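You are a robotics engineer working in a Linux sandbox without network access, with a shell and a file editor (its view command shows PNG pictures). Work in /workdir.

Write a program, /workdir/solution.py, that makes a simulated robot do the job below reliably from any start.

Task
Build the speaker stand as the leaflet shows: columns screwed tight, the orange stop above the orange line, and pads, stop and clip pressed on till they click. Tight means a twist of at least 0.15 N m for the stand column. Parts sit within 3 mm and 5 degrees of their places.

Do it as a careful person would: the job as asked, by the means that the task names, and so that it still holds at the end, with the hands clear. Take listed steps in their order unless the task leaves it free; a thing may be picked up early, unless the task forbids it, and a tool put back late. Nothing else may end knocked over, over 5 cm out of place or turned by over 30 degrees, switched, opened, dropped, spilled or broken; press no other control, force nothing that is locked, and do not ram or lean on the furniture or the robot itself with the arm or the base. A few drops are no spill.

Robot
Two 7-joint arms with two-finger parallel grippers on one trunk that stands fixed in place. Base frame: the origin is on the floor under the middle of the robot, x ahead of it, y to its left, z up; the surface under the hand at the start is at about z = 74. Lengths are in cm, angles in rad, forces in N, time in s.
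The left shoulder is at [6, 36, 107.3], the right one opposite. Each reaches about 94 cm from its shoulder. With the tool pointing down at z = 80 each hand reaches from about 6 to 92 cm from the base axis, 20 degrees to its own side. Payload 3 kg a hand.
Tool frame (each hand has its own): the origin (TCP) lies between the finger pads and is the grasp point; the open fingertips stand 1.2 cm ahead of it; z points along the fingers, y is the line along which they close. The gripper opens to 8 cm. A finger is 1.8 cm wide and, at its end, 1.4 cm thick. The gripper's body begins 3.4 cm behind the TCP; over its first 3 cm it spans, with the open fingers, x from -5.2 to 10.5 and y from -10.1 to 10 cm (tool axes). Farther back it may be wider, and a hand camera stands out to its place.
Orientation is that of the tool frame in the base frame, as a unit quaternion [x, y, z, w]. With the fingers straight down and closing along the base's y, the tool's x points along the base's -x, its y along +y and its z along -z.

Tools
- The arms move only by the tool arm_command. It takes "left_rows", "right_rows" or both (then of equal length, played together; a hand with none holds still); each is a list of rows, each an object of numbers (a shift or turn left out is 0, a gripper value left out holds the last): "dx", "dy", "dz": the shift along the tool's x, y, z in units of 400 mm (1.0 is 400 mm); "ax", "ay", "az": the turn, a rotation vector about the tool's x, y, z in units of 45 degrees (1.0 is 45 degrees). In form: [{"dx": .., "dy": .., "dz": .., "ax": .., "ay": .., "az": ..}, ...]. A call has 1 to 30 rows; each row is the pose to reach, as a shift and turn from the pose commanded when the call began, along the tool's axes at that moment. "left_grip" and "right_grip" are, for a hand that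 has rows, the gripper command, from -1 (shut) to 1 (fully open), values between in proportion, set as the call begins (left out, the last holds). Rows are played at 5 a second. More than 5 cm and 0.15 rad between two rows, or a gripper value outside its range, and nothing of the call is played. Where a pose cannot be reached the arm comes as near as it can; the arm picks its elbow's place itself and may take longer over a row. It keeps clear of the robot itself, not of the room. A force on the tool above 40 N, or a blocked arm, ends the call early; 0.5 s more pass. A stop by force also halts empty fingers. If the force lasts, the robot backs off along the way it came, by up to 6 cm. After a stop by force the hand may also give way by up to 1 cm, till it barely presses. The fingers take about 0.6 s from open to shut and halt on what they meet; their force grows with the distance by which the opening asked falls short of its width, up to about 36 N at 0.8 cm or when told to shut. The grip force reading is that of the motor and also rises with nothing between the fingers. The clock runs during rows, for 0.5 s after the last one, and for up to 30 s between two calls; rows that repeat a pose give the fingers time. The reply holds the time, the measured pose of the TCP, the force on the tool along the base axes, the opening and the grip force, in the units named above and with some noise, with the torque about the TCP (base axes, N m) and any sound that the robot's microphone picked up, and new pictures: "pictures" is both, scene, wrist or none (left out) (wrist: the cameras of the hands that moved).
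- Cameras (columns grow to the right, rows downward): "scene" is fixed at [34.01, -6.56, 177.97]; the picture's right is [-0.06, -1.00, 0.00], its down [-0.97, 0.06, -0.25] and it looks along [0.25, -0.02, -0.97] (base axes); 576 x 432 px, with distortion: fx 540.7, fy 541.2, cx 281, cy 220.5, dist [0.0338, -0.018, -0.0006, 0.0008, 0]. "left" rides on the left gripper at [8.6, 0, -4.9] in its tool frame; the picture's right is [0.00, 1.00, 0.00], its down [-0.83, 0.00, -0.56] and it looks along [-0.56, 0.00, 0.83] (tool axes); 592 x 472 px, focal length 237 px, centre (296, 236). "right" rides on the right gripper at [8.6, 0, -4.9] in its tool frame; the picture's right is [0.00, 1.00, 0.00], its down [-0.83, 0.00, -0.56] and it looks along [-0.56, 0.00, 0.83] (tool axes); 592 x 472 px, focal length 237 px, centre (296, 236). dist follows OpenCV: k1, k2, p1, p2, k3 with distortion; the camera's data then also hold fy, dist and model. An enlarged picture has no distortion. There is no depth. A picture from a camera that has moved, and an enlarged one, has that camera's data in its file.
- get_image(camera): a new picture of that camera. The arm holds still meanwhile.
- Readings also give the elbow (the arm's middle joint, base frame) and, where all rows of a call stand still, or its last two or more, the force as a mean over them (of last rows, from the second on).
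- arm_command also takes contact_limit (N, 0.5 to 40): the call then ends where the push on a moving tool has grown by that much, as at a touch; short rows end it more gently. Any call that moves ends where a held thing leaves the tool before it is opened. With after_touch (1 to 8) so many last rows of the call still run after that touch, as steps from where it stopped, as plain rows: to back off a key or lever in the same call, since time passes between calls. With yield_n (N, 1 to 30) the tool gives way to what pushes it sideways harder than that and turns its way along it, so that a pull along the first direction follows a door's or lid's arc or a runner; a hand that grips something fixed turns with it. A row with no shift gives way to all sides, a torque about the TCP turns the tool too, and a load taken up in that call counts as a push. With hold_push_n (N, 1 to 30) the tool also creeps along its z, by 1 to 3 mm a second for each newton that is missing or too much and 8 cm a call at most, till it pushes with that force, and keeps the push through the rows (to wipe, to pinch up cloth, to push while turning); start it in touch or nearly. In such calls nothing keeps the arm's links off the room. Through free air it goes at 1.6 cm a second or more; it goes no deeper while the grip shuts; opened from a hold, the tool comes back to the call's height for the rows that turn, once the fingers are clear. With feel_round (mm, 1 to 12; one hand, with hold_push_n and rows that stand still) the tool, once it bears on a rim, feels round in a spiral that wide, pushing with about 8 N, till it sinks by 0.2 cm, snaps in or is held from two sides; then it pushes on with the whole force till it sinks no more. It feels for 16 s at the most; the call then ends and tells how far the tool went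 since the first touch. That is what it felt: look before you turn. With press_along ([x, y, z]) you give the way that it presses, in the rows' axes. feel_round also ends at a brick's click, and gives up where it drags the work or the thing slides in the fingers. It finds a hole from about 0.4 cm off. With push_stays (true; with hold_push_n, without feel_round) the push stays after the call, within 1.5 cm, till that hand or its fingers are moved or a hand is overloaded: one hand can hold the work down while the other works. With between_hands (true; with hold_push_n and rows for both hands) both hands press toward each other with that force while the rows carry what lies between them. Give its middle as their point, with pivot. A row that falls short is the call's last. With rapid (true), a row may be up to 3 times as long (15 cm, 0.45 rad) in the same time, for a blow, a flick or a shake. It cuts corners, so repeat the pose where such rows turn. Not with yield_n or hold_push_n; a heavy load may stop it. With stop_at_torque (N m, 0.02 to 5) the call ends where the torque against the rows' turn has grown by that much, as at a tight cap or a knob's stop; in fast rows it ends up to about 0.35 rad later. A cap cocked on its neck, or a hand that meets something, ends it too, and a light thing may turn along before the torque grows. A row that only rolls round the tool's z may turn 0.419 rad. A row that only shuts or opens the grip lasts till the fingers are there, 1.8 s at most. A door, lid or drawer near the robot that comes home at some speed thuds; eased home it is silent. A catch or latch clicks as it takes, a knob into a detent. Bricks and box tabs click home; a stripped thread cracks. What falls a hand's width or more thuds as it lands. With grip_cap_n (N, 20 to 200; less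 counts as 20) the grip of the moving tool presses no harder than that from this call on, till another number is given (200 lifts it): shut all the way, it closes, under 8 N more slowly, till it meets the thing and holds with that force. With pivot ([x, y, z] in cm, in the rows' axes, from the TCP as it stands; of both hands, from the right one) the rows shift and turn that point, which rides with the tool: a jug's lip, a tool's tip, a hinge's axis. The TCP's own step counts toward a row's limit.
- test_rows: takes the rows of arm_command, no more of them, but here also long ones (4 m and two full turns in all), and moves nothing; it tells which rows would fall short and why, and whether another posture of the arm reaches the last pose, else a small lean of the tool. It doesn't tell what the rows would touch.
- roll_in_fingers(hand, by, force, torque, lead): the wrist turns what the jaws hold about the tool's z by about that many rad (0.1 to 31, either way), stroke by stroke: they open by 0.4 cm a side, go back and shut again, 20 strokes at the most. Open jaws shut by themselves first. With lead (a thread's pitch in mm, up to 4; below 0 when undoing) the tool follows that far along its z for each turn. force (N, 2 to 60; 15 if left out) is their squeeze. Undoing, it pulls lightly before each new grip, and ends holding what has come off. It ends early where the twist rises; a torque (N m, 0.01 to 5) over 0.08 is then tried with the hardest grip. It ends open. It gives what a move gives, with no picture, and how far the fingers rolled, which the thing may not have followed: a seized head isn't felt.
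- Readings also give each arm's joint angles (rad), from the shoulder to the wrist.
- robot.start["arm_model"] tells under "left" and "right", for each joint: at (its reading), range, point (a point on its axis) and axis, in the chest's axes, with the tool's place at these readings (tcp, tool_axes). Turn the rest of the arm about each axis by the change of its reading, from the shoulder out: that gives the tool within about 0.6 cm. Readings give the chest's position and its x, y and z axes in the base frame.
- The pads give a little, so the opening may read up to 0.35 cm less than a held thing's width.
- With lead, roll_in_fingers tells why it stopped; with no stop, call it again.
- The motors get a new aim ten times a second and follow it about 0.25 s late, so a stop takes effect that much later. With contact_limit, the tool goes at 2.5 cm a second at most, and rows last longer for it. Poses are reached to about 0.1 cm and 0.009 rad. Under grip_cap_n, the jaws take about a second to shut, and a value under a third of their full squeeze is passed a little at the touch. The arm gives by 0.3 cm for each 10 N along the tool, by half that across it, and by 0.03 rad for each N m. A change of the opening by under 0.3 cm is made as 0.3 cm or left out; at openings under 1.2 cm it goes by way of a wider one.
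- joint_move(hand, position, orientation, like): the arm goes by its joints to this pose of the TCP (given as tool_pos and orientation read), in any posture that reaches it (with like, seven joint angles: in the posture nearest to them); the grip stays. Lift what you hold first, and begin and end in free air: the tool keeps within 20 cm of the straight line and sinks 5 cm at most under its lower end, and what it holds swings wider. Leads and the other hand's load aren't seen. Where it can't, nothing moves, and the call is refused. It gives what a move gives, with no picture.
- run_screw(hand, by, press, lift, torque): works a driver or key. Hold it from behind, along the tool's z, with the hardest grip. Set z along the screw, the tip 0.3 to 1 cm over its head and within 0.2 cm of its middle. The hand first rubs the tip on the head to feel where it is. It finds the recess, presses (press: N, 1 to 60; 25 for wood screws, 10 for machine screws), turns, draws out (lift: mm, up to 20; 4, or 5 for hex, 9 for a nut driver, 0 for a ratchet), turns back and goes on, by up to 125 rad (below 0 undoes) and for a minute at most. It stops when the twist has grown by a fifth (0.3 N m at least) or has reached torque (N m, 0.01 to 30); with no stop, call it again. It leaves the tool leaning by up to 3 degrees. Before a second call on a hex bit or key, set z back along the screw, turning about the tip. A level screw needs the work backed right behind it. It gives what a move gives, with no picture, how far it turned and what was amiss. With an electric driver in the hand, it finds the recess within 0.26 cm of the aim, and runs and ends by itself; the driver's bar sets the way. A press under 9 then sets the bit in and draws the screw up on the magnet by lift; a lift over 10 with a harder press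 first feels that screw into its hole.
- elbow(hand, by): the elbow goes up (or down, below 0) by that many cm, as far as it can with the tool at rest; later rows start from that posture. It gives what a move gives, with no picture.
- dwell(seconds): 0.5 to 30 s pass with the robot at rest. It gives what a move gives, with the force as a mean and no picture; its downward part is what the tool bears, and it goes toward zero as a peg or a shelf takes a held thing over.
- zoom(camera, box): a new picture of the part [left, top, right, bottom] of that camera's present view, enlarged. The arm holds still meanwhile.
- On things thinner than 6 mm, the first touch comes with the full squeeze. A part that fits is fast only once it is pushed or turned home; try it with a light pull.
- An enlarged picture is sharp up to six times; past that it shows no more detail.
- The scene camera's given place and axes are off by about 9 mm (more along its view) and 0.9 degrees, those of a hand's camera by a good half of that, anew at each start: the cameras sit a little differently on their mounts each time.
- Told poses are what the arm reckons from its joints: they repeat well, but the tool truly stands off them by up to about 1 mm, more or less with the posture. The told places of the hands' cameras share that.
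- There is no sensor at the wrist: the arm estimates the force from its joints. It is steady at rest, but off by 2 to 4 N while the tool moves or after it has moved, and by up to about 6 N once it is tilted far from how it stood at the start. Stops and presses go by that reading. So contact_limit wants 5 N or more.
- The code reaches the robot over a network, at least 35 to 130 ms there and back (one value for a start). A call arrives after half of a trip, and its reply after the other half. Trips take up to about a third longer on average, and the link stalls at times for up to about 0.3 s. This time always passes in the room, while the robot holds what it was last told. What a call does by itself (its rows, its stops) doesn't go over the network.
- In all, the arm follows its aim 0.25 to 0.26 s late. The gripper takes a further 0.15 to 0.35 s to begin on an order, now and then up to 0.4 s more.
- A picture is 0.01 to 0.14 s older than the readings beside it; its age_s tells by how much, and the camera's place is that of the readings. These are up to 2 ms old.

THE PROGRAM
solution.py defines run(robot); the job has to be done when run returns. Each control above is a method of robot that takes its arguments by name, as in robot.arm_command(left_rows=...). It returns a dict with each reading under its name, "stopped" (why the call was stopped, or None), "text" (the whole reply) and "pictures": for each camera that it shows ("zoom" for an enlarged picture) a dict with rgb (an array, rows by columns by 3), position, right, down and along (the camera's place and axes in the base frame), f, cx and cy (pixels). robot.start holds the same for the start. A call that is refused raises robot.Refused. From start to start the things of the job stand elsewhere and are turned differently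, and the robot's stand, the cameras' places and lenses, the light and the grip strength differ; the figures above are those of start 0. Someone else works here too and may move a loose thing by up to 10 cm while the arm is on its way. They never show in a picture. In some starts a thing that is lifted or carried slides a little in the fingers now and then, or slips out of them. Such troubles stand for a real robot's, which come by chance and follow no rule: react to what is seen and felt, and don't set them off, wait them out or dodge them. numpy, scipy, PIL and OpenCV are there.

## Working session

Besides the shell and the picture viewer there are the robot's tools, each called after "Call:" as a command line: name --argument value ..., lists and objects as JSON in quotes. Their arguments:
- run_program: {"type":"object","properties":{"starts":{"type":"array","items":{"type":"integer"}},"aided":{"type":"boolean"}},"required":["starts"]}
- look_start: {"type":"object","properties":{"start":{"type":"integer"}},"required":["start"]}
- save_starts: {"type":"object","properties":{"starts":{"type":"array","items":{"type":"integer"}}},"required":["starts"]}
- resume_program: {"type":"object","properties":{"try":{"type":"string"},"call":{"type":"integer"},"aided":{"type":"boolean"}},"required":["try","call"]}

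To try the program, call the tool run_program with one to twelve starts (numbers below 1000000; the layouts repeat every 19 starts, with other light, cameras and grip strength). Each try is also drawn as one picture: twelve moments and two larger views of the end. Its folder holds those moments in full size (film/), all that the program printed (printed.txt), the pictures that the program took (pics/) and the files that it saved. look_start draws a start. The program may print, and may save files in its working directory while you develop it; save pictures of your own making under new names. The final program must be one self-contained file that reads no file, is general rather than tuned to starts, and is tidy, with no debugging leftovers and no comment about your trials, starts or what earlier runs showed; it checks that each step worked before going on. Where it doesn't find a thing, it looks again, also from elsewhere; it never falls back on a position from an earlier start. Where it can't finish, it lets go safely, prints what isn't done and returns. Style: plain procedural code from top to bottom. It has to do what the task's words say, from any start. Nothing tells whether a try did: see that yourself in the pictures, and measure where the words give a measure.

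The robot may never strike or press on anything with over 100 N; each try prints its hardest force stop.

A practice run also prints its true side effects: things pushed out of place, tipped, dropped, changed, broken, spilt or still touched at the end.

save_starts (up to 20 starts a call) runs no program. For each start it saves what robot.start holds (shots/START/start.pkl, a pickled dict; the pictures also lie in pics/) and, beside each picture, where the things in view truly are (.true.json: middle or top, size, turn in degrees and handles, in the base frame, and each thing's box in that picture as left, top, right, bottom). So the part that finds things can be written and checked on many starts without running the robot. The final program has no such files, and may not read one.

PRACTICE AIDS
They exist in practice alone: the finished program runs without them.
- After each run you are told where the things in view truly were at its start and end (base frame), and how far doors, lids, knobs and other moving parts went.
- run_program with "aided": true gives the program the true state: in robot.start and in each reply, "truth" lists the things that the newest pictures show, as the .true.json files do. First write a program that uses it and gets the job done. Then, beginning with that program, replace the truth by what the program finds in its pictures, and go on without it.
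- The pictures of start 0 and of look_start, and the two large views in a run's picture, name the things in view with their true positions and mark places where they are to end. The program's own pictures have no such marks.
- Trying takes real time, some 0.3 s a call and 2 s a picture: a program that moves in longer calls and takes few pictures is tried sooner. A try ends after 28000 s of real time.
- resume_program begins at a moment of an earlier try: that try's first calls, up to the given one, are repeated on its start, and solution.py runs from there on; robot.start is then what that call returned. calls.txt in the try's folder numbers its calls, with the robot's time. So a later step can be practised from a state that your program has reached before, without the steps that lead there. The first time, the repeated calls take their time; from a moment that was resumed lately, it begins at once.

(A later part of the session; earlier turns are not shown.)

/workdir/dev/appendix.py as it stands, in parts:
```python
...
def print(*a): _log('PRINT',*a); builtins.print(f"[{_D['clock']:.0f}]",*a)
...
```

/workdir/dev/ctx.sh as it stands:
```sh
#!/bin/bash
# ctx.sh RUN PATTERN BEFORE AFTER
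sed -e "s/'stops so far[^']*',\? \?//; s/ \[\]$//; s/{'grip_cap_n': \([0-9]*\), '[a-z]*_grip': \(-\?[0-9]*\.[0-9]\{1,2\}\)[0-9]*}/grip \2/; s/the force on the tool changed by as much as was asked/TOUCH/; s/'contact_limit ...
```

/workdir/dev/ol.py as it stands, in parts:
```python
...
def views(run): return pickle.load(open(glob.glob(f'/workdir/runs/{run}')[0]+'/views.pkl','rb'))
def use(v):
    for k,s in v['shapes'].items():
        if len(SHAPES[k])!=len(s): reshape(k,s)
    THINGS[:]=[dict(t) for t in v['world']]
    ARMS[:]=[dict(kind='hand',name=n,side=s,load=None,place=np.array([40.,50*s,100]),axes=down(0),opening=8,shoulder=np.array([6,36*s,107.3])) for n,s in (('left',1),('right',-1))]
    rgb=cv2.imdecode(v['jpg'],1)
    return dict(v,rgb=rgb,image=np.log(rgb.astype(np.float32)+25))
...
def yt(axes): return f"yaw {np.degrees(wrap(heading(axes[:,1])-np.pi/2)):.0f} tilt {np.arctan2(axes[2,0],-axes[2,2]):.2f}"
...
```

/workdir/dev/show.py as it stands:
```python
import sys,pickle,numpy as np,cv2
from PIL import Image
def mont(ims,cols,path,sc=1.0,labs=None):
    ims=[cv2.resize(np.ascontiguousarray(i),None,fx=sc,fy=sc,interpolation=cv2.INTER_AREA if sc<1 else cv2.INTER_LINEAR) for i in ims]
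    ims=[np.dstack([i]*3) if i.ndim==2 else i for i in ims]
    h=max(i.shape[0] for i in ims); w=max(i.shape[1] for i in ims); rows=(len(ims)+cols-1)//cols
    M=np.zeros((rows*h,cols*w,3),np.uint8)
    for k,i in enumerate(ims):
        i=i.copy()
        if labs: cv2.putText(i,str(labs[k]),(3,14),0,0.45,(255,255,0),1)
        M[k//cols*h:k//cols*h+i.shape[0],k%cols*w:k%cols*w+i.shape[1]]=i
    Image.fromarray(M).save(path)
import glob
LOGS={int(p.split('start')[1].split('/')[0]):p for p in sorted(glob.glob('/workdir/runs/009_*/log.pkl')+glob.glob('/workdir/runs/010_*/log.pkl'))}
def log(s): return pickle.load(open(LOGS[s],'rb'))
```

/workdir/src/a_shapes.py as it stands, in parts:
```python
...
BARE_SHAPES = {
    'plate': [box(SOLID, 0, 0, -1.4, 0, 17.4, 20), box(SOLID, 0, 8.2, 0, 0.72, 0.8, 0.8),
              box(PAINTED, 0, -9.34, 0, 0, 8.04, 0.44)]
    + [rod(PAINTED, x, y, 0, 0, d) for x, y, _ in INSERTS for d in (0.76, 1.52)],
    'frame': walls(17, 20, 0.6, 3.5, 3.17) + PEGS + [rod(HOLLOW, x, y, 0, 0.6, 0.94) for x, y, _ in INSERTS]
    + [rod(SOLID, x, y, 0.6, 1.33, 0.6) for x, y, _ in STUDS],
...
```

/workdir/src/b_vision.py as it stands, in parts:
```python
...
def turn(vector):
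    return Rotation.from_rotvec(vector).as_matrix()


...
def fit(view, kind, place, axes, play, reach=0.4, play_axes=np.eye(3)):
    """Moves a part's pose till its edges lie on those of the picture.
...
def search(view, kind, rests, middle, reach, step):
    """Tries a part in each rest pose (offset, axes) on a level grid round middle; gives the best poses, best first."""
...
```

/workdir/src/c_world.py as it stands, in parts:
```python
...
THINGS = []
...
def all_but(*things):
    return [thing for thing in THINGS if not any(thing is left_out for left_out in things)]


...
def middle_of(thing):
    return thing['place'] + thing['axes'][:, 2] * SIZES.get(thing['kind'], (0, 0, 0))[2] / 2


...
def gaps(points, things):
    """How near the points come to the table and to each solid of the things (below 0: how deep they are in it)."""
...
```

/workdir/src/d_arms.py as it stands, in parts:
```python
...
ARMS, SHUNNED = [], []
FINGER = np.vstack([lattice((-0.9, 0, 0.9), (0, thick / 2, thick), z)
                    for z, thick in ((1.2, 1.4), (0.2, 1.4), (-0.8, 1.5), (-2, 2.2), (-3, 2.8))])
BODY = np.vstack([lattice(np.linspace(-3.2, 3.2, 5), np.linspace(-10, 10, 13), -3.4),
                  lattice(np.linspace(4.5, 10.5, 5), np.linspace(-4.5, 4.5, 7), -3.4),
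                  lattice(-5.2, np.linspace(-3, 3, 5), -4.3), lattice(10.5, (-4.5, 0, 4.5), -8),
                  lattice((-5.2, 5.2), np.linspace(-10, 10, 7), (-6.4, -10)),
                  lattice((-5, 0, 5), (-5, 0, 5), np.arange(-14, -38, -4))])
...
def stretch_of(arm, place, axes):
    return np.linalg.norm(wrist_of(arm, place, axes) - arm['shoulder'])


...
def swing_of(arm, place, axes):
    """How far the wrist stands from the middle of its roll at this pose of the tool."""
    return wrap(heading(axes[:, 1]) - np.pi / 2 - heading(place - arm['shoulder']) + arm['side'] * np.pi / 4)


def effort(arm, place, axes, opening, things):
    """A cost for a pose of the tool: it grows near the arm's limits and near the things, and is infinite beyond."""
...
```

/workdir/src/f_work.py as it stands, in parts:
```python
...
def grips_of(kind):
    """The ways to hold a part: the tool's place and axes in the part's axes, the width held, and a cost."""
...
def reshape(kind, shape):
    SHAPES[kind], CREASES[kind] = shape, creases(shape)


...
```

```bash
cd /workdir; dev/ctx.sh 015_start0 '#553 PRINT' 12 0 180 | head -9; dev/ctx.sh 015_start17 '#495 PRINT' 12 0 180 | head -9;  dev/ctx.sh 015_start1 '#448' 6 0 180 | head -4; echo; dev/ctx.sh 015_start1 '#588 PRINT' 16 0 170; echo; dev/ctx.sh 015_start0 '#700 PRINT' 14 3 170
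```

```text
1302.4 #543. l 11 {cl: 10} [58.86, 18.46, 75.93] yaw -60 tilt 0.52 F [-1.0, -1.1, 0.4] o 4.12 
1303.8 #544. l 1 grip -1.0 [58.86, 18.44, 75.96] yaw -60 tilt 0.53 F [-1.2, -1.5, 0.3] o 2.88 
1304.8 #545. l 2  [58.8, 18.49, 78.42] yaw -60 tilt 0.52 F [-0.7, -1.6, -1.8] o 2.88 
1304.8 #546    held pad v154 shares [0.83, 0.83, 0.82, 0.27] moved [-0.09, 0.08, 0.05] offset [-0.43, -0.02, 1.77] err [0.02, -0.27, -0.23] tilt 0.4/0
1306.4 #547. l 4  [58.78, 18.44, 89.91] yaw -60 tilt 0.53 F [-0.9, -0.1, -2.2] o 2.88 
1311.1 #548. l 19  [80.8, -7.28, 89.99] yaw 161 tilt 0.53 F [2.2, -0.9, -0.8] o 2.88 
1311.1 #549    see frame v155 share 0.71 moved [-0.08, -0.05, -0.07] err [-0.05, -0.14, -0.03] dyaw -0.4 tilt 0.3/0
1311.1 #549   plan hold the frame down 4.6
1315.3 #550. r 15  [66.39, -16.52, 99.96] yaw 30 tilt -0.49 F [-2.5, -4.2, 0.1] o 3.98 
1105.6 #485. l 1 grip -1.0 [46.05, 15.93, 75.76] yaw -90 tilt -0.00 F [-0.3, -1.5, 1.5] o 2.84 
1106.6 #486. l 2  [46.05, 15.96, 78.26] yaw -90 tilt -0.00 F [0.4, -1.0, -0.5] o 2.84 
1106.6 #487    held pad v145 shares [0.74, 0.75, 0.74, 0.18] moved [-0.08, -0.01, -0.05] offset [-0.21, -0.0, 1.48] err [0.05, -0.26, -0.12] tilt 0.9/0
1108.0 #488. l 4  [45.93, 15.9, 89.59] yaw -90 tilt -0.01 F [0.6, -1.2, -1.6] o 2.84 
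1110.4 #489. l 9  [59.04, -0.12, 89.62] yaw -28 tilt -0.01 F [0.8, -0.6, 0.4] o 2.84 
1110.4 #490    see frame v146 share 0.70 moved [-0.03, 0.04, -0.01] err [-0.03, -0.07, 0.02] dyaw 0.5 tilt 0.3/0
1110.4 #490   plan hold the frame down 2.2
1111.9 #491. r 2  [39.94, -49.96, 104.59] yaw -0 tilt -0.00 F [1.0, 0.1, 0.3] o 3.92 
1115.6 #492. r 15  [43.06, -6.73, 104.52] yaw 30 tilt -0.50 F [-0.6, -0.7, -0.1] o 3.92 
1082.7 #443    held pad v130 shares [0.76, 0.21, 0.76, 0.14] moved [-0.06, 0.09, -0.04] offset [-0.08, 0.11, 1.47] err [0.01, 0.2, -0.02] tilt 1.4/0
1084.3 #444. r 4  [44.14, 15.11, 89.58] yaw 60 tilt -0.00 F [0.6, 2.6, -1.0] o 2.86 
1088.1 #445. r 16  [53.38, -29.96, 89.63] yaw -1 tilt -0.02 F [1.0, 1.4, 0.2] o 2.86 
1088.1 #446    see frame v131 share 0.73 moved [-0.11, 0.01, -0.04] err [-0.16, 0.07, -0.0] dyaw 0.5 tilt 0.1/0

1292.6 #575. r 12  [45.48, 3.68, 90.89] yaw 45 tilt 0.79 F [-0.1, 1.3, -0.3] o 0.0
1294.0 #576. r 4  [45.62, 3.66, 81.65] yaw 45 tilt 0.79 F [0.2, 2.0, 0.5] o 0.0
1295.2 #577. r 1 grip 0.02 [45.61, 3.65, 81.64] yaw 45 tilt 0.79 F [0.1, 2.0, 0.2] o 4.16
1295.2 #578    see pad v158 share 0.72 moved [0.03, 0.15, 0.02] err [-0.09, 0.02, -0.25] tilt 0.3/0
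1296.3 #579. r 1  [45.57, 3.81, 81.65] yaw 45 tilt 0.79 F [0.2, 2.0, -0.5] o 4.16
1296.3 #580    see pad v159 share 0.73 moved [0.0, -0.02, 0.01] err [-0.09, -0.01, -0.23] tilt 0.3/0
1296.3 #580 PRINT Trying again: there is no room for this grip on the pad.
1297.9 #581. r 1 grip 0.29 [45.57, 3.8, 81.65] yaw 45 tilt 0.79 F [0.1, 2.0, -0.4] o 5.14
1299.5 #582. r 5  [45.54, 3.74, 87.65] yaw 45 tilt 0.79 F [-0.5, 1.5, -0.6] o 5.14
1299.5 #582   plan take the pad 23.5 right [45.0, 3.2, 74.2] yaw 45 tilt 0.79 -> yaw 75 tilt 0.53 w 3.0
1303.2 #583. r 1  [45.6, 3.81, 87.67] yaw 45 tilt 0.79 F [-0.8, 1.5, -1.0] o 5.14
1304.2 #584. r 2  [45.59, 3.82, 81.64] yaw 45 tilt 0.79 F [-1.0, 1.2, 0.3] o 5.14
1305.2 #585. r 1 grip 0.02 [45.62, 3.81, 81.73] yaw 45 tilt 0.79 F [-1.5, 1.2, 0.0] o 4.16
1305.2 #586    see pad v160 share 0.72 moved [-0.01, 0.0, 0.01] err [-0.1, -0.0, -0.23] tilt 0.3/0
1306.2 #587. r 1  [45.58, 3.74, 81.64] yaw 45 tilt 0.79 F [-1.3, 1.8, -0.8] o 4.16
1306.2 #588    see pad v161 share 0.70 moved [0.01, -0.0, 0.01] err [-0.09, -0.01, -0.22] tilt 0.3/0
1306.2 #588 PRINT Trying again: there is no room for this grip on the pad.

1535.4 #689. l 13  [70.59, 9.91, 79.47] yaw -105 tilt 0.53 F [-0.1, -0.4, -0.6] o 2.86 
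1539.8 #690. l 19 {cl: 6} [70.63, 9.87, 76.58] yaw -105 tilt 0.52 F [-0.8, -2.6, -0.4] o 2.86 
1541.0 #691. l 1 grip -0.01 [70.64, 9.87, 76.6] yaw -105 tilt 0.52 F [-0.9, -2.6, -0.4] o 3.95 
1542.6 #692. l 5  [70.61, 9.87, 82.6] yaw -105 tilt 0.52 F [-0.5, -1.3, -1.5] o 3.95 
1545.0 #693. l 7  [70.59, 9.86, 102.49] yaw -105 tilt 0.52 F [-1.3, -2.1, -0.7] o 3.95 
1548.6 #694. l 15  [68.92, 10.95, 102.36] yaw -22 tilt 0.15 F [-1.0, -2.6, -2.3] o 3.95 
1549.8 #695. l 1 grip 1.0 [68.93, 10.96, 102.33] yaw -22 tilt 0.15 F [-1.6, -3.3, -1.8] o 7.95 
1549.8 #696   scan pad v184 n=30 0.72 [70.8, 10.5, 74.5] err [-0.01, -0.22, 0.15] tilt 0.0/0 | 0.45 [76.6, 25.5, 76.0] err [5.8, 14.81, 0.19] tilt 179.8/0 | 0.41 [69.4, 9
1549.8 #696    see pad v185 share 0.56 moved [0.02, 0.02, -0.12] err [-0.01, -0.24, 0.05] tilt 15.1/0
1549.8 #696   plan take the pad 5.7 left [70.8, 10.5, 74.5] yaw -75 tilt 0.00 -> yaw -19 tilt -0.00 w 3.0
1558.5 #697. l 9  [70.8, 10.44, 102.37] yaw -75 tilt 0.00 F [0.2, -2.2, 0.0] o 7.95 
1560.5 #698. l 7  [70.81, 10.43, 82.19] yaw -75 tilt -0.00 F [-0.9, -4.4, 0.6] o 7.95 
1561.9 #699. l 1 grip 0.02 [70.8, 10.46, 82.14] yaw -75 tilt -0.00 F [-0.2, -4.1, -0.3] o 4.06 
1561.9 #700    see pad v186 share 0.03 moved [1.28, -0.55, -0.0] err [7.46, -3.38, 0.14] tilt 0.1/0
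1561.9 #700 PRINT Trying again: the pad is not where it was.
1563.2 #701. l 1 grip 0.26 [70.8, 10.46, 82.14] yaw -75 tilt -0.00 F [-0.2, -4.1, -0.2] o 5.04 
1564.8 #702. l 5  [70.76, 10.48, 88.18] yaw -75 tilt -0.00 F [0.3, -1.9, -0.8] o 5.04 
1566.8 #703. l 5  [70.79, 10.51, 102.31] yaw -75 tilt -0.00 F [0.0, 0.6, -1.8] o 5.04 
```

```bash
cd /workdir/dev; sed -n 1,40p ol.py; cat > q.py <<'EOF'
from ol import *
import ol
V=views('015_start1'); v=V[161]
for k,s in BARE_SHAPES.items(): reshape(k,s)
for k,s in v['shapes'].items(): reshape(k,s)
W=v['world']; p=v['things'][0]; print(p['place'],p['axes'].round(3))
others=[t for t in W if np.linalg.norm(t['place']-p['place'])>1]
arm=dict(name='right',side=-1,shoulder=np.array([6,-36,107.3]))
axes=v['tool'][1]; place=v['tool'][0]-6*Z
print(stretch_of(arm,place,axes),swing_of(arm,place,axes))
f=FINGER+Y*1.95
print(gaps(place+np.vstack([f,f*[1,-1,1]])@axes.T,others).round(2),gaps(place+BODY@axes.T,others).round(2))
for t in W: print(t['kind'],t['place'].round(2))
EOF
python3 q.py; cd ..; dev/ctx.sh 015_start8 '#245 PRINT' 45 0 200
```

```text
"""offline helpers: load the program's functions and a run's saved views"""
import sys,glob,pickle,time; sys.path.insert(0,'/workdir/dev')
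from show import mont
for _f in sorted(glob.glob('/workdir/src/*.py')): exec(compile(open(_f).read(),_f,'exec'))
for _k,_s in BARE_SHAPES.items(): reshape(_k,_s)
def views(run): return pickle.load(open(glob.glob(f'/workdir/runs/{run}')[0]+'/views.pkl','rb'))
def use(v):
    for k,s in v['shapes'].items():
        if len(SHAPES[k])!=len(s): reshape(k,s)
    THINGS[:]=[dict(t) for t in v['world']]
    ARMS[:]=[dict(kind='hand',name=n,side=s,load=None,place=np.array([40.,50*s,100]),axes=down(0),opening=8,shoulder=np.array([6,36*s,107.3])) for n,s in (('left',1),('right',-1))]
    rgb=cv2.imdecode(v['jpg'],1)
    return dict(v,rgb=rgb,image=np.log(rgb.astype(np.float32)+25))
def draw(view,t,img,col=(0,255,0),sc=1):
    P,px,n=edges_in(view,t['kind'],t['place'],t['axes']); ok=unhidden(view,P)
    for s in view['screens']:
        if s['kind']!=t['kind'] and (s['kind'],t['kind'])!=('frame','pegs') and len(P):
            l=(np.vstack([P,view['eye']])-s['place'])@s['axes']; ok&=~blocked(SHAPES[s['kind']],l[:-1],l[-1],0.6)
    for (u,v),o in zip(px,ok):
        if abs(u)<3000 and abs(v)<3000: cv2.circle(img,(int(((u+0.5)*sc-0.5)*16),int(((v+0.5)*sc-0.5)*16)),18 if o else 8,col if o else (255,0,255),-1,cv2.LINE_AA,4)
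def sheet(items,name,cols=3,sc=1.0):
    ims=[];labs=[];C={}
    for run,i in items:
        if run not in C: C[run]=views(run)
        v=use(C[run][i]); im=v['rgb'].copy()
        for t in (v['things'] if v['tag']=='scan' else v['things'][:1]): draw(v,t,im)
        ims.append(im); labs.append(f"{run} v{i} {v['tag']} "+' '.join(f"{t['kind']} {t['share'] or 0:.2f}" for t in v['things'][:1]))
    mont(ims,cols,f'/workdir/pics/{name}.png',sc,labs)
def yt(axes): return f"yaw {np.degrees(wrap(heading(axes[:,1])-np.pi/2)):.0f} tilt {np.arctan2(axes[2,0],-axes[2,2]):.2f}"
if __name__=='__main__':
    items=[];run=None
    for a in sys.argv[4:]:
        if '_' in a: run=a
        else: items.append((run,int(a)))
    sheet(items,sys.argv[1],int(sys.argv[2]),float(sys.argv[3]))
[45.00966911  3.19312509 74.18066032] [[ 0.704 -0.71   0.005]
 [ 0.71   0.704  0.002]
 [-0.005  0.002  1.   ]]
65.48153533676856 -0.7897155931853868
[0.14 0.03 2.72] [0.97 0.45 2.17 4.56 2.55 8.73 9.03 5.93 3.82 5.14]
plate [ 45.17 -23.    75.4 ]
frame [ 45.41 -22.89  83.85]
pad [45.    3.19 74.17]
stop [ 63.28 -42.94  74.04]
column tray [53.69  6.8  74.1 ]
frame tray [ 52.78 -49.28  73.65]
leaflet [ 73.22 -23.14  73.94]
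basket [ 77.64 -77.84  74.02]
 542.7 #204    see clip v39 share 0.63 moved [-0.04, 0.01, -0.04] err [0.19, -0.19, -0.06] dyaw -0.3 tilt 14.5/0
 543.5 #205. r 1  [71.22, -15.59, 80.86] yaw 135 tilt 0.25 F [0.5, 1.8, 0.6] o 3.71 
 546.3 #206. r 11 {cl: 10} [71.3, -15.62, 77.57] yaw 135 tilt 0.26 F [-1.2, 0.6, -0.1] o 3.71 
 547.4 #207. r 1 grip -1.0 [71.3, -15.63, 77.57] yaw 135 tilt 0.26 F [-1.2, -0.5, -0.1] o 2.58 
 548.4 #208. r 2  [71.24, -15.67, 80.0] yaw 135 tilt 0.26 F [-0.5, -0.2, -0.8] o 2.58 
 548.4 #209    held clip v40 shares [0.55, 0.47, 0.54, 0.21] moved [-0.06, -0.04, -0.11] offset [-0.11, 0.0, 2.14] err [0.09, -0.01, -0.05] dyaw -0.3 tilt 15.5/0
 549.2 #210. r 1  [71.25, -15.75, 81.2] yaw 135 tilt 0.26 F [-0.3, 0.7, -0.1] o 2.58 
 554.4 #211. r 23  [74.67, -19.81, 81.21] yaw -20 tilt -0.01 F [1.4, 0.9, 0.5] o 2.58 
 554.4 #212    see plate v41 share 0.91 moved [-0.02, -0.03, 0.09] err [0.03, 0.03, 0.02] dyaw -0.7 tilt 0.1/0
 555.3 #213. r 1  [74.59, -20.0, 79.31] yaw -21 tilt -0.01 F [1.6, 0.0, -0.8] o 2.58 
 555.3 #214    held clip v42 shares [0.58, 0.36, 0.45, 0.14] moved [-0.07, -0.01, -0.04] offset [-0.18, -0.0, 2.1] err [-0.04, 0.02, 0.01] dyaw 0.2 tilt 0.3/16
 555.3 #215    see plate v43 share 0.91 moved [-0.01, -0.02, -0.01] err [0.03, 0.01, 0.01] dyaw -0.7 tilt 0.1/0
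 556.5 #216. r 2  [74.55, -19.99, 78.6] yaw -21 tilt -0.01 F [-0.6, 0.9, -0.8] o 2.58 
 557.2 #217. r 1  [74.54, -20.01, 78.55] yaw -21 tilt -0.00 F [0.0, 1.6, -0.3] o 2.58 
 557.9 #218. r 1  [74.54, -20.03, 78.55] yaw -21 tilt -0.00 F [-0.5, 1.1, -1.3] o 2.58 
 559.6 #219. r 8 {cl: 6} [74.53, -20.03, 78.47] yaw -21 tilt -0.00 F [-0.3, 0.3, -0.3] o 2.58 ['TOUCH']
 566.5 #220. r 5 {push: 29, 'feel_round': 4} [74.63, -20.36, 78.44] yaw -21 tilt -0.00 F [0.4, 2.2, 0.7] o 2.58 ['went: [0.11, -0.33, -0.04]', 'SANK']
 566.5 #221    held clip v44 shares [0.6, 0.44, 0.61, 0.19] moved [0.03, -0.0, -0.03] offset [-0.15, -0.0, 2.07] err [-0.01, -0.03, 0.07] dyaw 0.2 tilt 1.0/13
 566.5 #222    see plate v45 share 0.92 moved [0.03, 0.03, 0.02] err [0.06, 0.05, 0.03] dyaw -0.7 tilt 0.2/0
 566.5 #222    seat clip [0.33, 0.17, 0.96] tilt 0.8 OFF
 567.5 #223. r 1  [74.65, -20.34, 79.6] yaw -21 tilt -0.00 F [-1.3, 1.1, -0.7] o 2.58 
 568.2 #224. r 1  [74.51, -19.93, 79.18] yaw -21 tilt -0.02 F [-0.4, 0.2, -0.1] o 2.58 
 568.2 #225    held clip v46 shares [0.58, 0.39, 0.46, 0.24] moved [-0.08, -0.01, -0.03] offset [-0.23, -0.02, 2.04] err [0.05, -0.05, 0.04] dyaw 0.1 tilt 0.2/14
 568.2 #226    see plate v47 share 0.93 moved [0.02, -0.03, 0.01] err [0.07, 0.02, 0.04] dyaw -0.7 tilt 0.1/0
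 569.4 #227. r 2  [74.52, -19.95, 78.65] yaw -21 tilt -0.02 F [0.2, 0.6, -0.4] o 2.58 
 570.1 #228. r 1  [74.56, -20.03, 78.53] yaw -20 tilt -0.01 F [-0.5, 0.6, -1.4] o 2.58 
 570.8 #229. r 1  [74.54, -19.92, 78.63] yaw -21 tilt -0.02 F [0.4, 1.5, -1.4] o 2.58 
 572.2 #230. r 8 {cl: 6} [74.54, -19.92, 78.43] yaw -21 tilt -0.02 F [-0.4, 0.9, 0.4] o 2.58 ['TOUCH']
 581.7 #231. r 5 {push: 29, 'feel_round': 4} [73.86, -19.7, 77.84] yaw -20 tilt 0.00 F [-0.9, 0.5, 2.7] o 2.55 ['went: [-0.66, 0.22, -0.59]', 'SANK']
 581.7 #232    held clip v48 shares [0.35, 0.39, 0.2, 0.4] moved [0.02, -0.02, 0.81] offset [-0.21, -0.03, 2.85] err [1.03, -0.43, -0.61] dyaw -1.3 tilt 3.7/18
 581.7 #233    see plate v49 share 0.93 moved [-0.02, 0.03, 0.0] err [0.05, -0.05, 0.05] dyaw -0.6 tilt 0.2/0
 581.7 #233    seat clip [0.01, -0.72, -0.43] tilt 3.5 OFF
 582.7 #234. r 1  [73.9, -19.68, 78.95] yaw -20 tilt -0.00 F [1.1, 1.4, -0.7] o 2.55 
 583.4 #235. r 1  [74.43, -19.85, 80.01] yaw -20 tilt -0.06 F [-0.2, 0.6, -1.3] o 2.55 
 583.4 #236    held clip v50 shares [0.41, 0.41, 0.44, 0.27] moved [0.03, 0.01, 0.07] offset [-0.18, -0.02, 2.92] err [1.08, -0.41, -0.6] dyaw -0.3 tilt 0.9/22
 583.4 #237    see plate v51 share 0.91 moved [0.02, 0.01, -0.0] err [0.07, -0.04, 0.04] dyaw -0.6 tilt 0.1/0
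 584.6 #238. r 2  [74.42, -19.91, 79.53] yaw -21 tilt -0.07 F [-0.5, 0.5, -0.8] o 2.55 
 585.3 #239. r 1  [74.34, -19.81, 79.43] yaw -21 tilt -0.08 F [0.8, 0.9, 0.5] o 2.55 
 586.1 #240. r 1  [74.44, -19.91, 79.41] yaw -21 tilt -0.08 F [0.6, 1.4, 0.5] o 2.55 
 588.3 #241. r 8 {cl: 6} [74.35, -19.84, 78.4] yaw -21 tilt -0.08 F [2.0, -0.1, 0.4] o 2.55 
 605.4 #242. r 5 {push: 29, 'feel_round': 4} [73.04, -20.18, 77.72] yaw -21 tilt -0.02 F [0.6, -5.4, 8.6] o 2.58 ['went: [-1.28, -0.32, -0.5]']
 605.4 #243    held clip v52 shares [0.54, 0.4, 0.56, 0.32] moved [0.16, 0.03, -0.23] offset [-0.02, 0.0, 2.69] err [0.95, -0.32, -0.57] dyaw 0.1 tilt 2.3/15
 605.4 #244    see plate v53 share 0.93 moved [-0.01, -0.01, -0.03] err [0.07, -0.05, 0.01] dyaw -0.7 tilt 0.1/0
 605.4 #244    seat clip [0.72, -1.48, -0.37] tilt 2.2 OFF
 606.4 #245. r 1  [72.83, -19.85, 78.51] yaw -21 tilt -0.01 F [-0.6, 0.6, -0.9] o 2.55 
 606.4 #245 PRINT Trying again: the clip does not go into its seat.
```

```bash
cd /workdir/dev; cat > q.py <<'EOF'
from ol import *
import ol
V=views('015_start1'); v=V[161]; use(v)
part=[t for t in THINGS if t['kind']=='pad'][0]; part.update(place=v['things'][0]['place'],axes=v['things'][0]['axes'])
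print([ (t['kind'],t['place'].round(1)) for t in THINGS if t['kind']=='pad'])
for at,grip,w,c in grips_of('pad'):
    place,axes=part['place']+part['axes']@at,part['axes']@grip
    if abs(np.arccos(-axes[2,2])-0.79)<0.05 and axes[2,0]>0:
        f=FINGER+Y*1.95
        print(place,yt(axes),effort(ARMS[1],place+0.1*Z,axes,3.9,all_but(part)),effort(ARMS[1],place,axes,4.1,all_but(part)))
        print(gaps(place+0.1*Z+np.vstack([f,f*[1,-1,1]])@axes.T,all_but(part)).round(2),gaps(place+0.1*Z+BODY@axes.T,all_but(part)).round(2))
V=views('015_start8')
for i in (40,42,44,46,48,50,52):
    v=use(V[i]); p=V[i]['things'][1]; A=v['tool'][1]; mid=middle_of(p); out=[]
    for ang in (0,0.25,-0.25):
        R=turn(A[:,1]*ang); c=v['tool'][0]+A[:,2]*1.0
        pl,ax,sh=fit(v,'clip',c+R@(p['place']-c),R@p['axes'],[0.15,0.08,0.25,0.015,0.04,0.015],0.3,A)
        t=[t for t in v['truth'] if 'clip' in t['name']][0]
        out.append(f"{ang}: {sh:.2f} tilt {np.degrees(np.arccos(ax[2,2])):.0f}/{t['tilt']} err {(pl+ax[:,2]*1.4-t['centre']).round(2)}")
    print(i,*out,sep=' | ')
EOF
python3 q.py; grep -h "held clip" ../runs/01[45]*/out.txt | grep -o "shares.*moved" | head -30 | tr '\n' ' '
```

```text
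[('pad', array([45. ,  3.2, 74.2]))]
[45.58975312  3.77280221 75.69010356] yaw 45 tilt 0.79 inf 17.276668622535414
[ 0.3  -0.11  2.72] [1.12 0.6  2.2  4.72 2.58 8.78 9.07 5.98 3.84 5.22]
40 | 0: 0.55 tilt 15/0 err [ 0.09 -0.01 -0.05] | 0.25: 0.44 tilt 29/0 err [-0.01  0.09 -0.06] | -0.25: 0.82 tilt 2/0 err [-0.    0.09 -0.12]
42 | 0: 0.58 tilt 0/16 err [-0.03  0.02  0.01] | 0.25: 0.49 tilt 13/16 err [-0.05  0.01  0.08] | -0.25: 0.59 tilt 16/16 err [ 0.09 -0.03  0.  ]
44 | 0: 0.60 tilt 1/13 err [-0.02 -0.03  0.08] | 0.25: 0.47 tilt 15/13 err [ 0.14 -0.1   0.1 ] | -0.25: 0.65 tilt 14/13 err [ 0.09 -0.07  0.05]
46 | 0: 0.58 tilt 0/14 err [ 0.03 -0.04  0.05] | 0.25: 0.48 tilt 15/14 err [ 0.12 -0.08  0.12] | -0.25: 0.61 tilt 14/14 err [ 0.04 -0.04  0.07]
48 | 0: 0.34 tilt 1/18 err [ 1.04 -0.38  0.22] | 0.25: 0.31 tilt 16/18 err [ 1.13 -0.39  0.19] | -0.25: 0.35 tilt 16/18 err [ 0.89 -0.35  0.14]
50 | 0: 0.41 tilt 1/22 err [ 1.08 -0.41 -0.6 ] | 0.25: 0.43 tilt 15/22 err [ 0.98 -0.38 -0.48] | -0.25: 0.49 tilt 15/22 err [ 0.87 -0.34 -0.52]
52 | 0: 0.54 tilt 2/15 err [ 0.95 -0.32 -0.57] | 0.25: 0.52 tilt 15/15 err [ 0.85 -0.28 -0.44] | -0.25: 0.49 tilt 12/15 err [ 1.17 -0.42 -0.67]
shares [0.74, 0.46, 0.58, 0.38] moved shares [0.83, 0.59, 0.64, 0.5] moved shares [0.83, 0.39, 0.83, 0.27] moved shares [0.77, 0.76, 0.75, 0.27] moved shares [0.77, 0.78, 0.78, 0.17] moved shares [0.72, 0.73, 0.72, 0.23] moved shares [0.91, 0.9, 0.66, 0.38] moved shares [0.85, 0.68, 0.6, 0.58] moved shares [0.93, 0.93, 0.93, 0.3] moved shares [0.82, 0.8, 0.82, 0.79] moved shares [0.71, 0.33, 0.71, 0.27] moved shares [0.7, 0.69, 0.35, 0.37] moved shares [0.88, 0.52, 0.63, 0.53] moved shares [0.89, 0.58, 0.64, 0.57] moved shares [0.78, 0.76, 0.82, 0.23] moved shares [0.8, 0.8, 0.8, 0.31] moved shares [0.55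, 0.47, 0.54, 0.21] moved shares [0.58, 0.36, 0.45, 0.14] moved shares [0.6, 0.44, 0.61, 0.19] moved shares [0.58, 0.39, 0.46, 0.24] moved shares [0.35, 0.39, 0.2, 0.4] moved shares [0.41, 0.41, 0.44, 0.27] moved shares [0.54, 0.4, 0.56, 0.32] moved shares [0.56, 0.55, 0.57, 0.27] moved shares [0.4, 0.42, 0.58, 0.23] moved shares [0.64, 0.63, 0.41, 0.65] moved shares [0.5, 0.5, 0.43, 0.38] moved shares [0.58, 0.5, 0.43, 0.53] moved 
```

```bash
cd /workdir; cat src/b_vision.py; python3 - <<'EOF'
import re,glob,collections,numpy as np
D=collections.defaultdict(list)
for f in glob.glob('runs/015*/out.txt'):
    for l in open(f):
        m=re.search(r'(see|held) (\w+) v\d+ share.*?err (\[.*?\])',l)
        if m:
            e=eval(m.group(3))
            if np.linalg.norm(e)<1: D[m.group(1),m.group(2)].append(e)
for k,v in sorted(D.items()): v=np.array(v); print(k,len(v),'mean',v.mean(0).round(2),'sd',v.std(0).round(2),'zrange',v[:,2].min(),v[:,2].max())
EOF
```

```text
# ---------------------------------------------------------------- geometry

def turn(vector):
    return Rotation.from_rotvec(vector).as_matrix()


def wrap(angle, period=2 * np.pi):
    return (angle + period / 2) % period - period / 2


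def heading(vector):
    return np.arctan2(vector[1], vector[0])


def lattice(xs, ys, zs):
    return np.stack(np.meshgrid(xs, ys, zs), -1).reshape(-1, 3).astype(float)


def unit(vectors):
    return vectors / np.maximum(np.linalg.norm(vectors, axis=-1, keepdims=True), 1e-9)


def inside(shape, points):
    """Which of the points, given in the shape's own axes, lie in its material."""
    filled = np.zeros(points.shape[:-1], bool)
    for role, is_round, middle, half in shape:
        if role != PAINTED:
            x, y, z = (np.abs(points[..., k] - middle[k]) for k in range(3))
            within = (z < half[2]) & (x * x + y * y < half[0] ** 2 if is_round else (x < half[0]) & (y < half[1]))
            filled = filled | within if role == SOLID else filled & ~within
    return filled


def creases(shape):
    """Points along the shape's edges and painted lines, with the edge's direction at each."""
    found = []
    for role, is_round, middle, half in shape:
        lines = []
        if is_round:
            angles = np.linspace(0, 2 * np.pi, int(14 + 12 * half[0]), endpoint=False)
            out = np.stack([np.cos(angles), np.sin(angles), 0 * angles], 1)
            lines = [(middle + out * half + Z * z, np.cross(Z, out), out) for z in {-half[2], half[2]}]
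        else:
            for k in np.flatnonzero(half):
                along, a, b = np.roll(np.eye(3), -k, 0)
                count = int(np.clip(half[k] * 6, 3, 26))
                steps = ((np.arange(count) + 0.5) / count * 2 - 1)[:, None] * along * half
                for corner in {tuple((i * a + j * b) * half + 0.0) for i, j in CORNERS}:
                    lines.append((middle + corner + steps, along + 0 * steps, a + 0 * steps))
        for points, along, out in lines:
            around = sum(inside(shape, points + 0.02 * (i * out + j * np.cross(along, out))) * 1 for i, j in CORNERS)
            found.append(np.hstack([points, along])[(around % 2 == 1) | (role == PAINTED)])
    return np.vstack(found)


def blocked(shape, points, eye, margin):
    """Which points the shape's solids hide from eye, all in the shape's own axes."""
    rays, hidden = unit(eye - points) + 1e-9, np.zeros(len(points), bool)
    for role, is_round, middle, half in shape:
        if role == SOLID:
            start = points - middle
            low, high = (-half - start) / rays, (half - start) / rays
            enter, leave = np.minimum(low, high).max(1), np.maximum(low, high).min(1)
            if is_round:
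                flat = (rays[:, :2] ** 2).sum(1)
                nearest = -(start * rays)[:, :2].sum(1) / flat
                spare = half[0] ** 2 - ((start + nearest[:, None] * rays)[:, :2] ** 2).sum(1)
                chord = np.sqrt(np.maximum(spare, 0) / flat)
                enter, leave = np.maximum(enter, nearest - chord), np.minimum(leave, nearest + chord)
            hidden |= np.minimum(leave, np.linalg.norm(eye - points, axis=1)) > np.maximum(enter, margin) + 0.03
    return hidden


def outline(kind, eye):
    """The edge points and directions of a part that can be seen from eye, all in the part's own axes."""
    shape, found = SHAPES[kind], [CREASES[kind]]
    for role, is_round, middle, half in shape:
        distance = np.linalg.norm((eye - middle)[:2])
        if role == SOLID and is_round and distance > 1.5 * half[0]:
            count = int(np.clip(half[2] * 6, 3, 26))
            steps = ((np.arange(count) + 0.5) / count * 2 - 1)[:, None] * Z * half
            for side in (-1, 1):
                angle = heading(eye - middle) + side * np.arccos(half[0] / distance)
                found.append(np.hstack([middle + half * [np.cos(angle), np.sin(angle), 0] + steps, Z + 0 * steps]))
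    found = np.vstack(found)
    found = found[~blocked(shape, found[:, :3], eye, 0.03)]
    return found[:, :3], found[:, 3:]


# ---------------------------------------------------------------- pictures

def project(view, points):
    """Pixel places (column, row) and depths of points in a view."""
    local = (points - view['eye']) @ view['axes'].T
    depth = np.maximum(local[..., 2:], 0.5)
    return view['centre'] + view['f'] * local[..., :2] / depth, depth[..., 0]


def sample(image, pixels):
    """The image at pixel places given as a table of rows and columns."""
    return cv2.remap(image, pixels.astype(np.float32), None, cv2.INTER_LINEAR, borderMode=cv2.BORDER_REPLICATE)


def unhidden(view, points):
    """Which points lie in the picture and are not covered by the camera's own gripper."""
    pixels, depth = project(view, points)
    place, axes = view['tool']
    local, eye = (points - place) @ axes, (view['eye'] - place) @ axes
    seen = (pixels > 4).all(-1) & (pixels < np.array(view['image'].shape[1::-1]) - 5).all(-1) & (depth > 2)
    for x in (1.0, 0.0, -1.0):
        share = (eye[0] - x) / np.maximum(eye[0] - local[..., :1], 1e-6)
        crossing = eye + (local - eye) * share
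        y, z = np.abs(crossing[..., 1]) - view['opening'] / 2, crossing[..., 2]
        bend = np.clip(-z - 0.8, 0, 3)
        finger = (z < 1.35) & (y > 0.3 * bend - 0.12) & (y < 1.5 + 0.6 * bend)
        seen &= ~((share[..., 0] < 1) & (finger | (z < -3.3)))
    return seen


def edges_in(view, kind, place, axes):
    """A part's visible edge points at a pose: in the room, in the picture, and their normals in the picture."""
    points, along = outline(kind, (view['eye'] - place) @ axes)
    points, along = place + points @ axes.T, along @ axes.T
    pixels, depth = project(view, points)
    along = (project(view, points + 0.01 * along)[0] - pixels) * depth[:, None] / (0.01 * view['f'])
    keep = np.linalg.norm(along, axis=1) > 0.25
    return points[keep], pixels[keep], unit(along[keep])[:, ::-1] * [1, -1]


def steps_across(view, pixels, normals, reach, grain):
    """Along each normal: offsets in pixels, and how much each looks like the middle of an edge (0 to 1)."""
    count = int(reach / grain * 2) + 5
    offsets = np.arange(-count, count + 1) * grain / 2
    lines = pixels[:, None] + offsets[:, None] * normals[:, None]
    along = normals[:, None, ::-1] * [1, -1]
    profile = sum(sample(view['image'], lines + along * k * grain) for k in (-3, -2, -1, 0, 1, 2, 3)) / 7
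    profile = cv2.GaussianBlur(profile, (9, 1), 1.6)
    slope = np.linalg.norm(profile[:, 2:] - profile[:, :-2], axis=2)
    before, here, after = slope[:, :-2], slope[:, 1:-1], slope[:, 2:]
    shift = 0.5 * (after - before) / np.maximum(2 * here - before - after, 1e-9)
    strength = here ** 2 / (here ** 2 + 0.045 ** 2) * ((here > before) & (here >= after))
    return offsets[2:-2] + np.clip(shift, -0.5, 0.5) * grain / 2, strength


def fit(view, kind, place, axes, play, reach=0.4, play_axes=np.eye(3)):
    """Moves a part's pose till its edges lie on those of the picture.

    play is how far the pose may be off: three shifts (cm) and three turns (rad) along play_axes.
    Returns the pose and the share of the part's edges that were found there.
    """
    moved, share = np.zeros(6), 0.0
    for width in (reach, reach / 2, min(reach / 4, 0.15), 0.08):
        points, pixels, normals = edges_in(view, kind, place, axes)
        keep = unhidden(view, points)
        for thing in view['screens']:
            if thing['kind'] != kind and (thing['kind'], kind) != ('frame', 'pegs'):
                local = (np.vstack([points, view['eye']]) - thing['place']) @ thing['axes']
                keep &= ~blocked(SHAPES[thing['kind']], local[:-1], local[-1], 0.6)
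        if keep.sum() < max(20, len(keep) / (2.5 if kind in SIZES else 8)):
            return place, axes, 0.0
        points, pixels, normals = points[keep], pixels[keep], normals[keep]
        scale = view['f'] / project(view, points)[1]
        grain = max(1.0, np.median(scale) * 0.03)
        fine = max(0.8 * grain, np.median(scale) * 0.035)
        wide = max(width * np.median(scale), 2 * fine)
        offsets, strength = steps_across(view, pixels, normals, 1.5 * wide, grain)
        pull = np.stack([((project(view, points + 0.01 * d)[0] - pixels) * normals).sum(1) for d in np.eye(3)], 1) * 100
        jacobian = np.hstack([pull @ play_axes, np.cross(points - place, pull) @ play_axes])
        step, stiffness = np.zeros(6), 1 / np.square(play)
        for blur in np.geomspace(wide * 0.7, max(wide * 0.3, fine), 6):
            miss = offsets - (jacobian @ step)[:, None]
            near = strength * np.exp(-0.5 * (miss / blur) ** 2)
            weight = near / (near.sum(1, keepdims=True) + 0.2) / (3 * blur ** 2)
            step = np.linalg.solve((jacobian.T * weight.sum(1)) @ jacobian + np.diag(stiffness),
                                   jacobian.T @ (weight * offsets).sum(1) - stiffness * moved)
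        moved += step
        place, axes, share = place + play_axes @ step[:3], turn(play_axes @ step[3:]) @ axes, near.max(1).mean()
    return place, axes, share


def search(view, kind, rests, middle, reach, step):
    """Tries a part in each rest pose (offset, axes) on a level grid round middle; gives the best poses, best first."""
    shrink = min(1.0, 1.6 / step * project(view, middle)[1] / view['f'])
    small = cv2.GaussianBlur(cv2.resize(view['image'], None, fx=shrink, fy=shrink, interpolation=cv2.INTER_AREA), (5, 5), 0.7)
    dy, dx = np.gradient(small, axis=(0, 1))
    field = np.dstack([(dx * dx - dy * dy).sum(2), 2 * (dx * dy).sum(2)]) / ((dx * dx + dy * dy).sum(2, keepdims=True) + 0.04 ** 2)
    field = np.pad(field, ((1, 1), (1, 1), (0, 0)))
    grid = lattice(*[np.arange(-reach, reach + step, step)] * 2, 0)
    grid = middle + grid[np.linalg.norm(grid, axis=1) <= reach]
    found = []
    for offset, axes in rests:
        points, _, normals = edges_in(view, kind, middle + offset, axes)
        keep = np.flatnonzero(unhidden(view, points))
        if len(keep) > max(20, len(points) / 8):
            keep = keep[::1 + len(keep) // 150]
            pixels = (project(view, grid[:, None] + (points[keep] - middle))[0] + 0.5) * shrink + 0.5
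            x, y = normals[keep].T
            scores = (sample(field, pixels) * np.stack([x * x - y * y, 2 * x * y], 1)).sum(2).mean(1)
            found.append((scores.max(), grid[scores.argmax()] + offset, axes))
    return sorted(found, key=lambda entry: -entry[0])
('held', 'clip') 19 mean [ 0.08 -0.03 -0.03] sd [0.17 0.1  0.08] zrange -0.34 0.07
('held', 'column') 74 mean [ 0.   -0.02 -0.02] sd [0.07 0.11 0.04] zrange -0.14 0.08
('held', 'frame') 22 mean [-0.02 -0.02  0.02] sd [0.07 0.1  0.03] zrange -0.05 0.08
('held', 'pad') 53 mean [ 0.04 -0.03 -0.11] sd [0.14 0.15 0.06] zrange -0.24 0.0
('held', 'ring') 73 mean [ 0.01 -0.04 -0.04] sd [0.07 0.13 0.05] zrange -0.15 0.05
('held', 'stop') 14 mean [-0.02  0.09 -0.03] sd [0.07 0.11 0.04] zrange -0.12 0.04
('see', 'clip') 54 mean [ 0.01 -0.05 -0.07] sd [0.16 0.12 0.13] zrange -0.44 0.42
('see', 'column') 98 mean [-0.   -0.03 -0.08] sd [0.07 0.09 0.08] zrange -0.24 0.09
('see', 'frame') 119 mean [-0.02 -0.02 -0.  ] sd [0.09 0.12 0.04] zrange -0.1 0.08
('see', 'pad') 99 mean [ 0.01 -0.05 -0.16] sd [0.09 0.12 0.07] zrange -0.33 0.05
('see', 'plate') 299 mean [-0.01 -0.01 -0.02] sd [0.08 0.1  0.04] zrange -0.21 0.15
('see', 'ring') 72 mean [-0.   -0.01 -0.02] sd [0.07 0.09 0.03] zrange -0.1 0.05
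('see', 'stop') 18 mean [-0.02  0.1  -0.17] sd [0.08 0.12 0.05] zrange -0.25 -0.07
```

```bash
cd /workdir; f=$(grep -l "plan press" runs/01[3-5]*/out.txt); echo $f; r=$(basename $(dirname $f)); dev/ctx.sh $r 'plan press' 22 16 200; grep -h "feel_round" runs/015*/out.txt | sed -e 's/.*hold_push_n.: \([0-9]*\).*tilt/\1 tilt/' -e 's/the \(right\|left\) tool went since the first touch//' | awk '{k=$1; s=($0~/snap/)?"snap":"none"; c[k" "s]++} END{for(i in c)print i,c[i]}'
```

```text
runs/015_start0/out.txt
1378.3 #584. r 1 grip -1.0 [66.44, -16.65, 88.69] yaw 45 tilt -0.50 F [-2.2, -3.0, -2.9] o 0.0 
1379.1 #585. r 1  [66.5, -16.63, 86.87] yaw 45 tilt -0.50 F [-2.4, -2.6, -0.9] o 0.0 
1381.6 #586. r 11 {cl: 6} [66.48, -16.63, 85.89] yaw 45 tilt -0.50 F [-1.9, -1.8, 0.4] o 0.0 ['TOUCH']
1384.6 #587. r 12 {push: 14, 'push_stays': True} [66.5, -16.66, 85.89] yaw 45 tilt -0.51 F [-5.7, -2.0, 12.9] o 0.0 
1385.5 #588. l 1  [80.7, -7.48, 87.82] yaw 160 tilt 0.53 F [1.2, -1.9, -1.2] o 2.88 
1385.5 #589    held pad v162 shares [0.85, 0.84, 0.85, 0.37] moved [0.08, 0.05, 0.07] offset [-0.32, 0.03, 1.85] err [-0.09, -0.13, -0.13] tilt 0.3/1
1385.5 #590    see frame v163 share 0.76 moved [-0.03, -0.01, 0.05] err [-0.17, -0.13, -0.01] dyaw -0.3 tilt 0.1/0
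1387.0 #591. l 2  [80.64, -7.36, 87.23] yaw 160 tilt 0.52 F [1.2, -0.7, -2.4] o 2.88 
1387.8 #592. l 1  [80.6, -7.36, 87.34] yaw 160 tilt 0.52 F [0.7, -1.1, -1.9] o 2.88 
1388.6 #593. l 1  [80.56, -7.34, 87.23] yaw 160 tilt 0.52 F [1.2, -0.9, -1.4] o 2.88 
1390.8 #594. l 8 {cl: 6} [80.61, -7.36, 86.56] yaw 161 tilt 0.52 F [0.5, 0.5, -0.5] o 2.88 ['TOUCH']
1396.2 #595. l 5 {push: 29, 'feel_round': 4} [80.59, -7.33, 86.06] yaw 161 tilt 0.56 F [-0.9, 0.1, 1.3] o 2.88 ['went: [-0.05, 0.04, -0.04]', 'SANK']
1396.2 #596    held pad v164 shares [0.82, 0.81, 0.83, 0.42] moved [0.01, 0.04, -0.01] offset [-0.31, 0.07, 1.84] err [-0.08, -0.23, -0.17] tilt 0.5/0
1396.2 #597    see frame v165 share 0.78 moved [0.01, -0.0, -0.01] err [-0.16, -0.13, -0.02] dyaw -0.5 tilt 0.4/0
1396.2 #597    seat pad [-0.01, 0.0, -0.03] tilt 0.9 
1397.7 #598. l 1 grip -0.00 [80.55, -7.33, 85.94] yaw 161 tilt 0.56 F [2.8, -0.2, -1.9] o 3.98 
1399.4 #599. l 5  [80.55, -7.37, 91.99] yaw 161 tilt 0.56 F [1.4, -1.8, -0.2] o 3.98 
1400.8 #600. r 4  [66.45, -16.63, 90.25] yaw 45 tilt -0.50 F [0.3, -3.2, -2.4] o 0.0 
1400.8 #601    see frame v166 share 0.62 moved [0.04, 0.01, -0.0] err [-0.13, -0.12, -0.02] dyaw -0.5 tilt 0.4/0
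1400.8 #602    see pad v167 share 0.82 moved [0.05, 0.01, 0.02] err [-0.02, -0.22, -0.15] tilt 0.4/0
1400.8 #602    seat pad [0.01, -0.02, -0.06] tilt 0.7 
1400.8 #602    seat pad [0.01, -0.02, -0.06] tilt 0.7 
1400.8 #602   plan press the pad 8.0
1403.0 #603. r 4  [66.44, -16.67, 99.99] yaw 45 tilt -0.50 F [-0.3, -3.2, -1.8] o 0.0 
1406.7 #604. r 15  [40.04, -49.95, 99.96] yaw 0 tilt -0.00 F [-1.6, -1.5, 0.4] o 0.0 
1407.5 #605. l 1  [81.27, -7.56, 91.97] yaw 165 tilt 0.50 F [1.9, -1.5, -1.0] o 3.98 
1408.4 #606. l 1  [81.17, -7.71, 90.1] yaw 165 tilt 0.50 F [1.1, -0.4, -0.8] o 3.98 
1408.4 #606   plan hold the frame down 2.8
1412.3 #607. r 15  [66.67, -16.68, 99.76] yaw 45 tilt -0.49 F [-1.3, -3.3, 0.2] o 0.0 
1413.8 #608. r 4  [66.5, -16.63, 88.77] yaw 45 tilt -0.50 F [-2.1, -2.7, 0.3] o 0.0 
1414.6 #609. r 1 grip -1.0 [66.47, -16.66, 88.73] yaw 45 tilt -0.50 F [-2.0, -2.5, 0.7] o 0.0 
1415.5 #610. r 1  [66.51, -16.55, 86.81] yaw 45 tilt -0.50 F [-2.4, -2.4, -1.2] o 0.0 
1418.0 #611. r 11 {cl: 6} [66.42, -16.64, 85.91] yaw 45 tilt -0.50 F [-1.5, -3.5, -0.8] o 0.0 ['TOUCH']
1421.0 #612. r 12 {push: 14, 'push_stays': True} [66.43, -16.62, 85.91] yaw 45 tilt -0.51 F [-3.4, -3.4, 11.3] o 0.0 
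1422.3 #613. l 1  [81.18, -7.66, 91.65] yaw 165 tilt 0.50 F [1.1, -4.1, -0.5] o 3.98 
1423.1 #614. l 1  [81.25, -7.66, 91.6] yaw 165 tilt 0.50 F [1.2, -3.7, -0.4] o 3.98 
1424.0 #615. l 1  [81.21, -7.68, 90.16] yaw 165 tilt 0.50 F [1.3, -1.6, 0.0] o 3.98 
1425.4 #616. l 1 grip -1.0 [81.17, -7.55, 90.16] yaw 165 tilt 0.50 F [0.3, -1.0, 0.5] o 0.0 
1426.4 #617. l 1  [81.26, -7.71, 88.26] yaw 165 tilt 0.50 F [1.3, -2.2, -1.7] o 0.0 
8 none 31
29 none 6
29 snap 35
```

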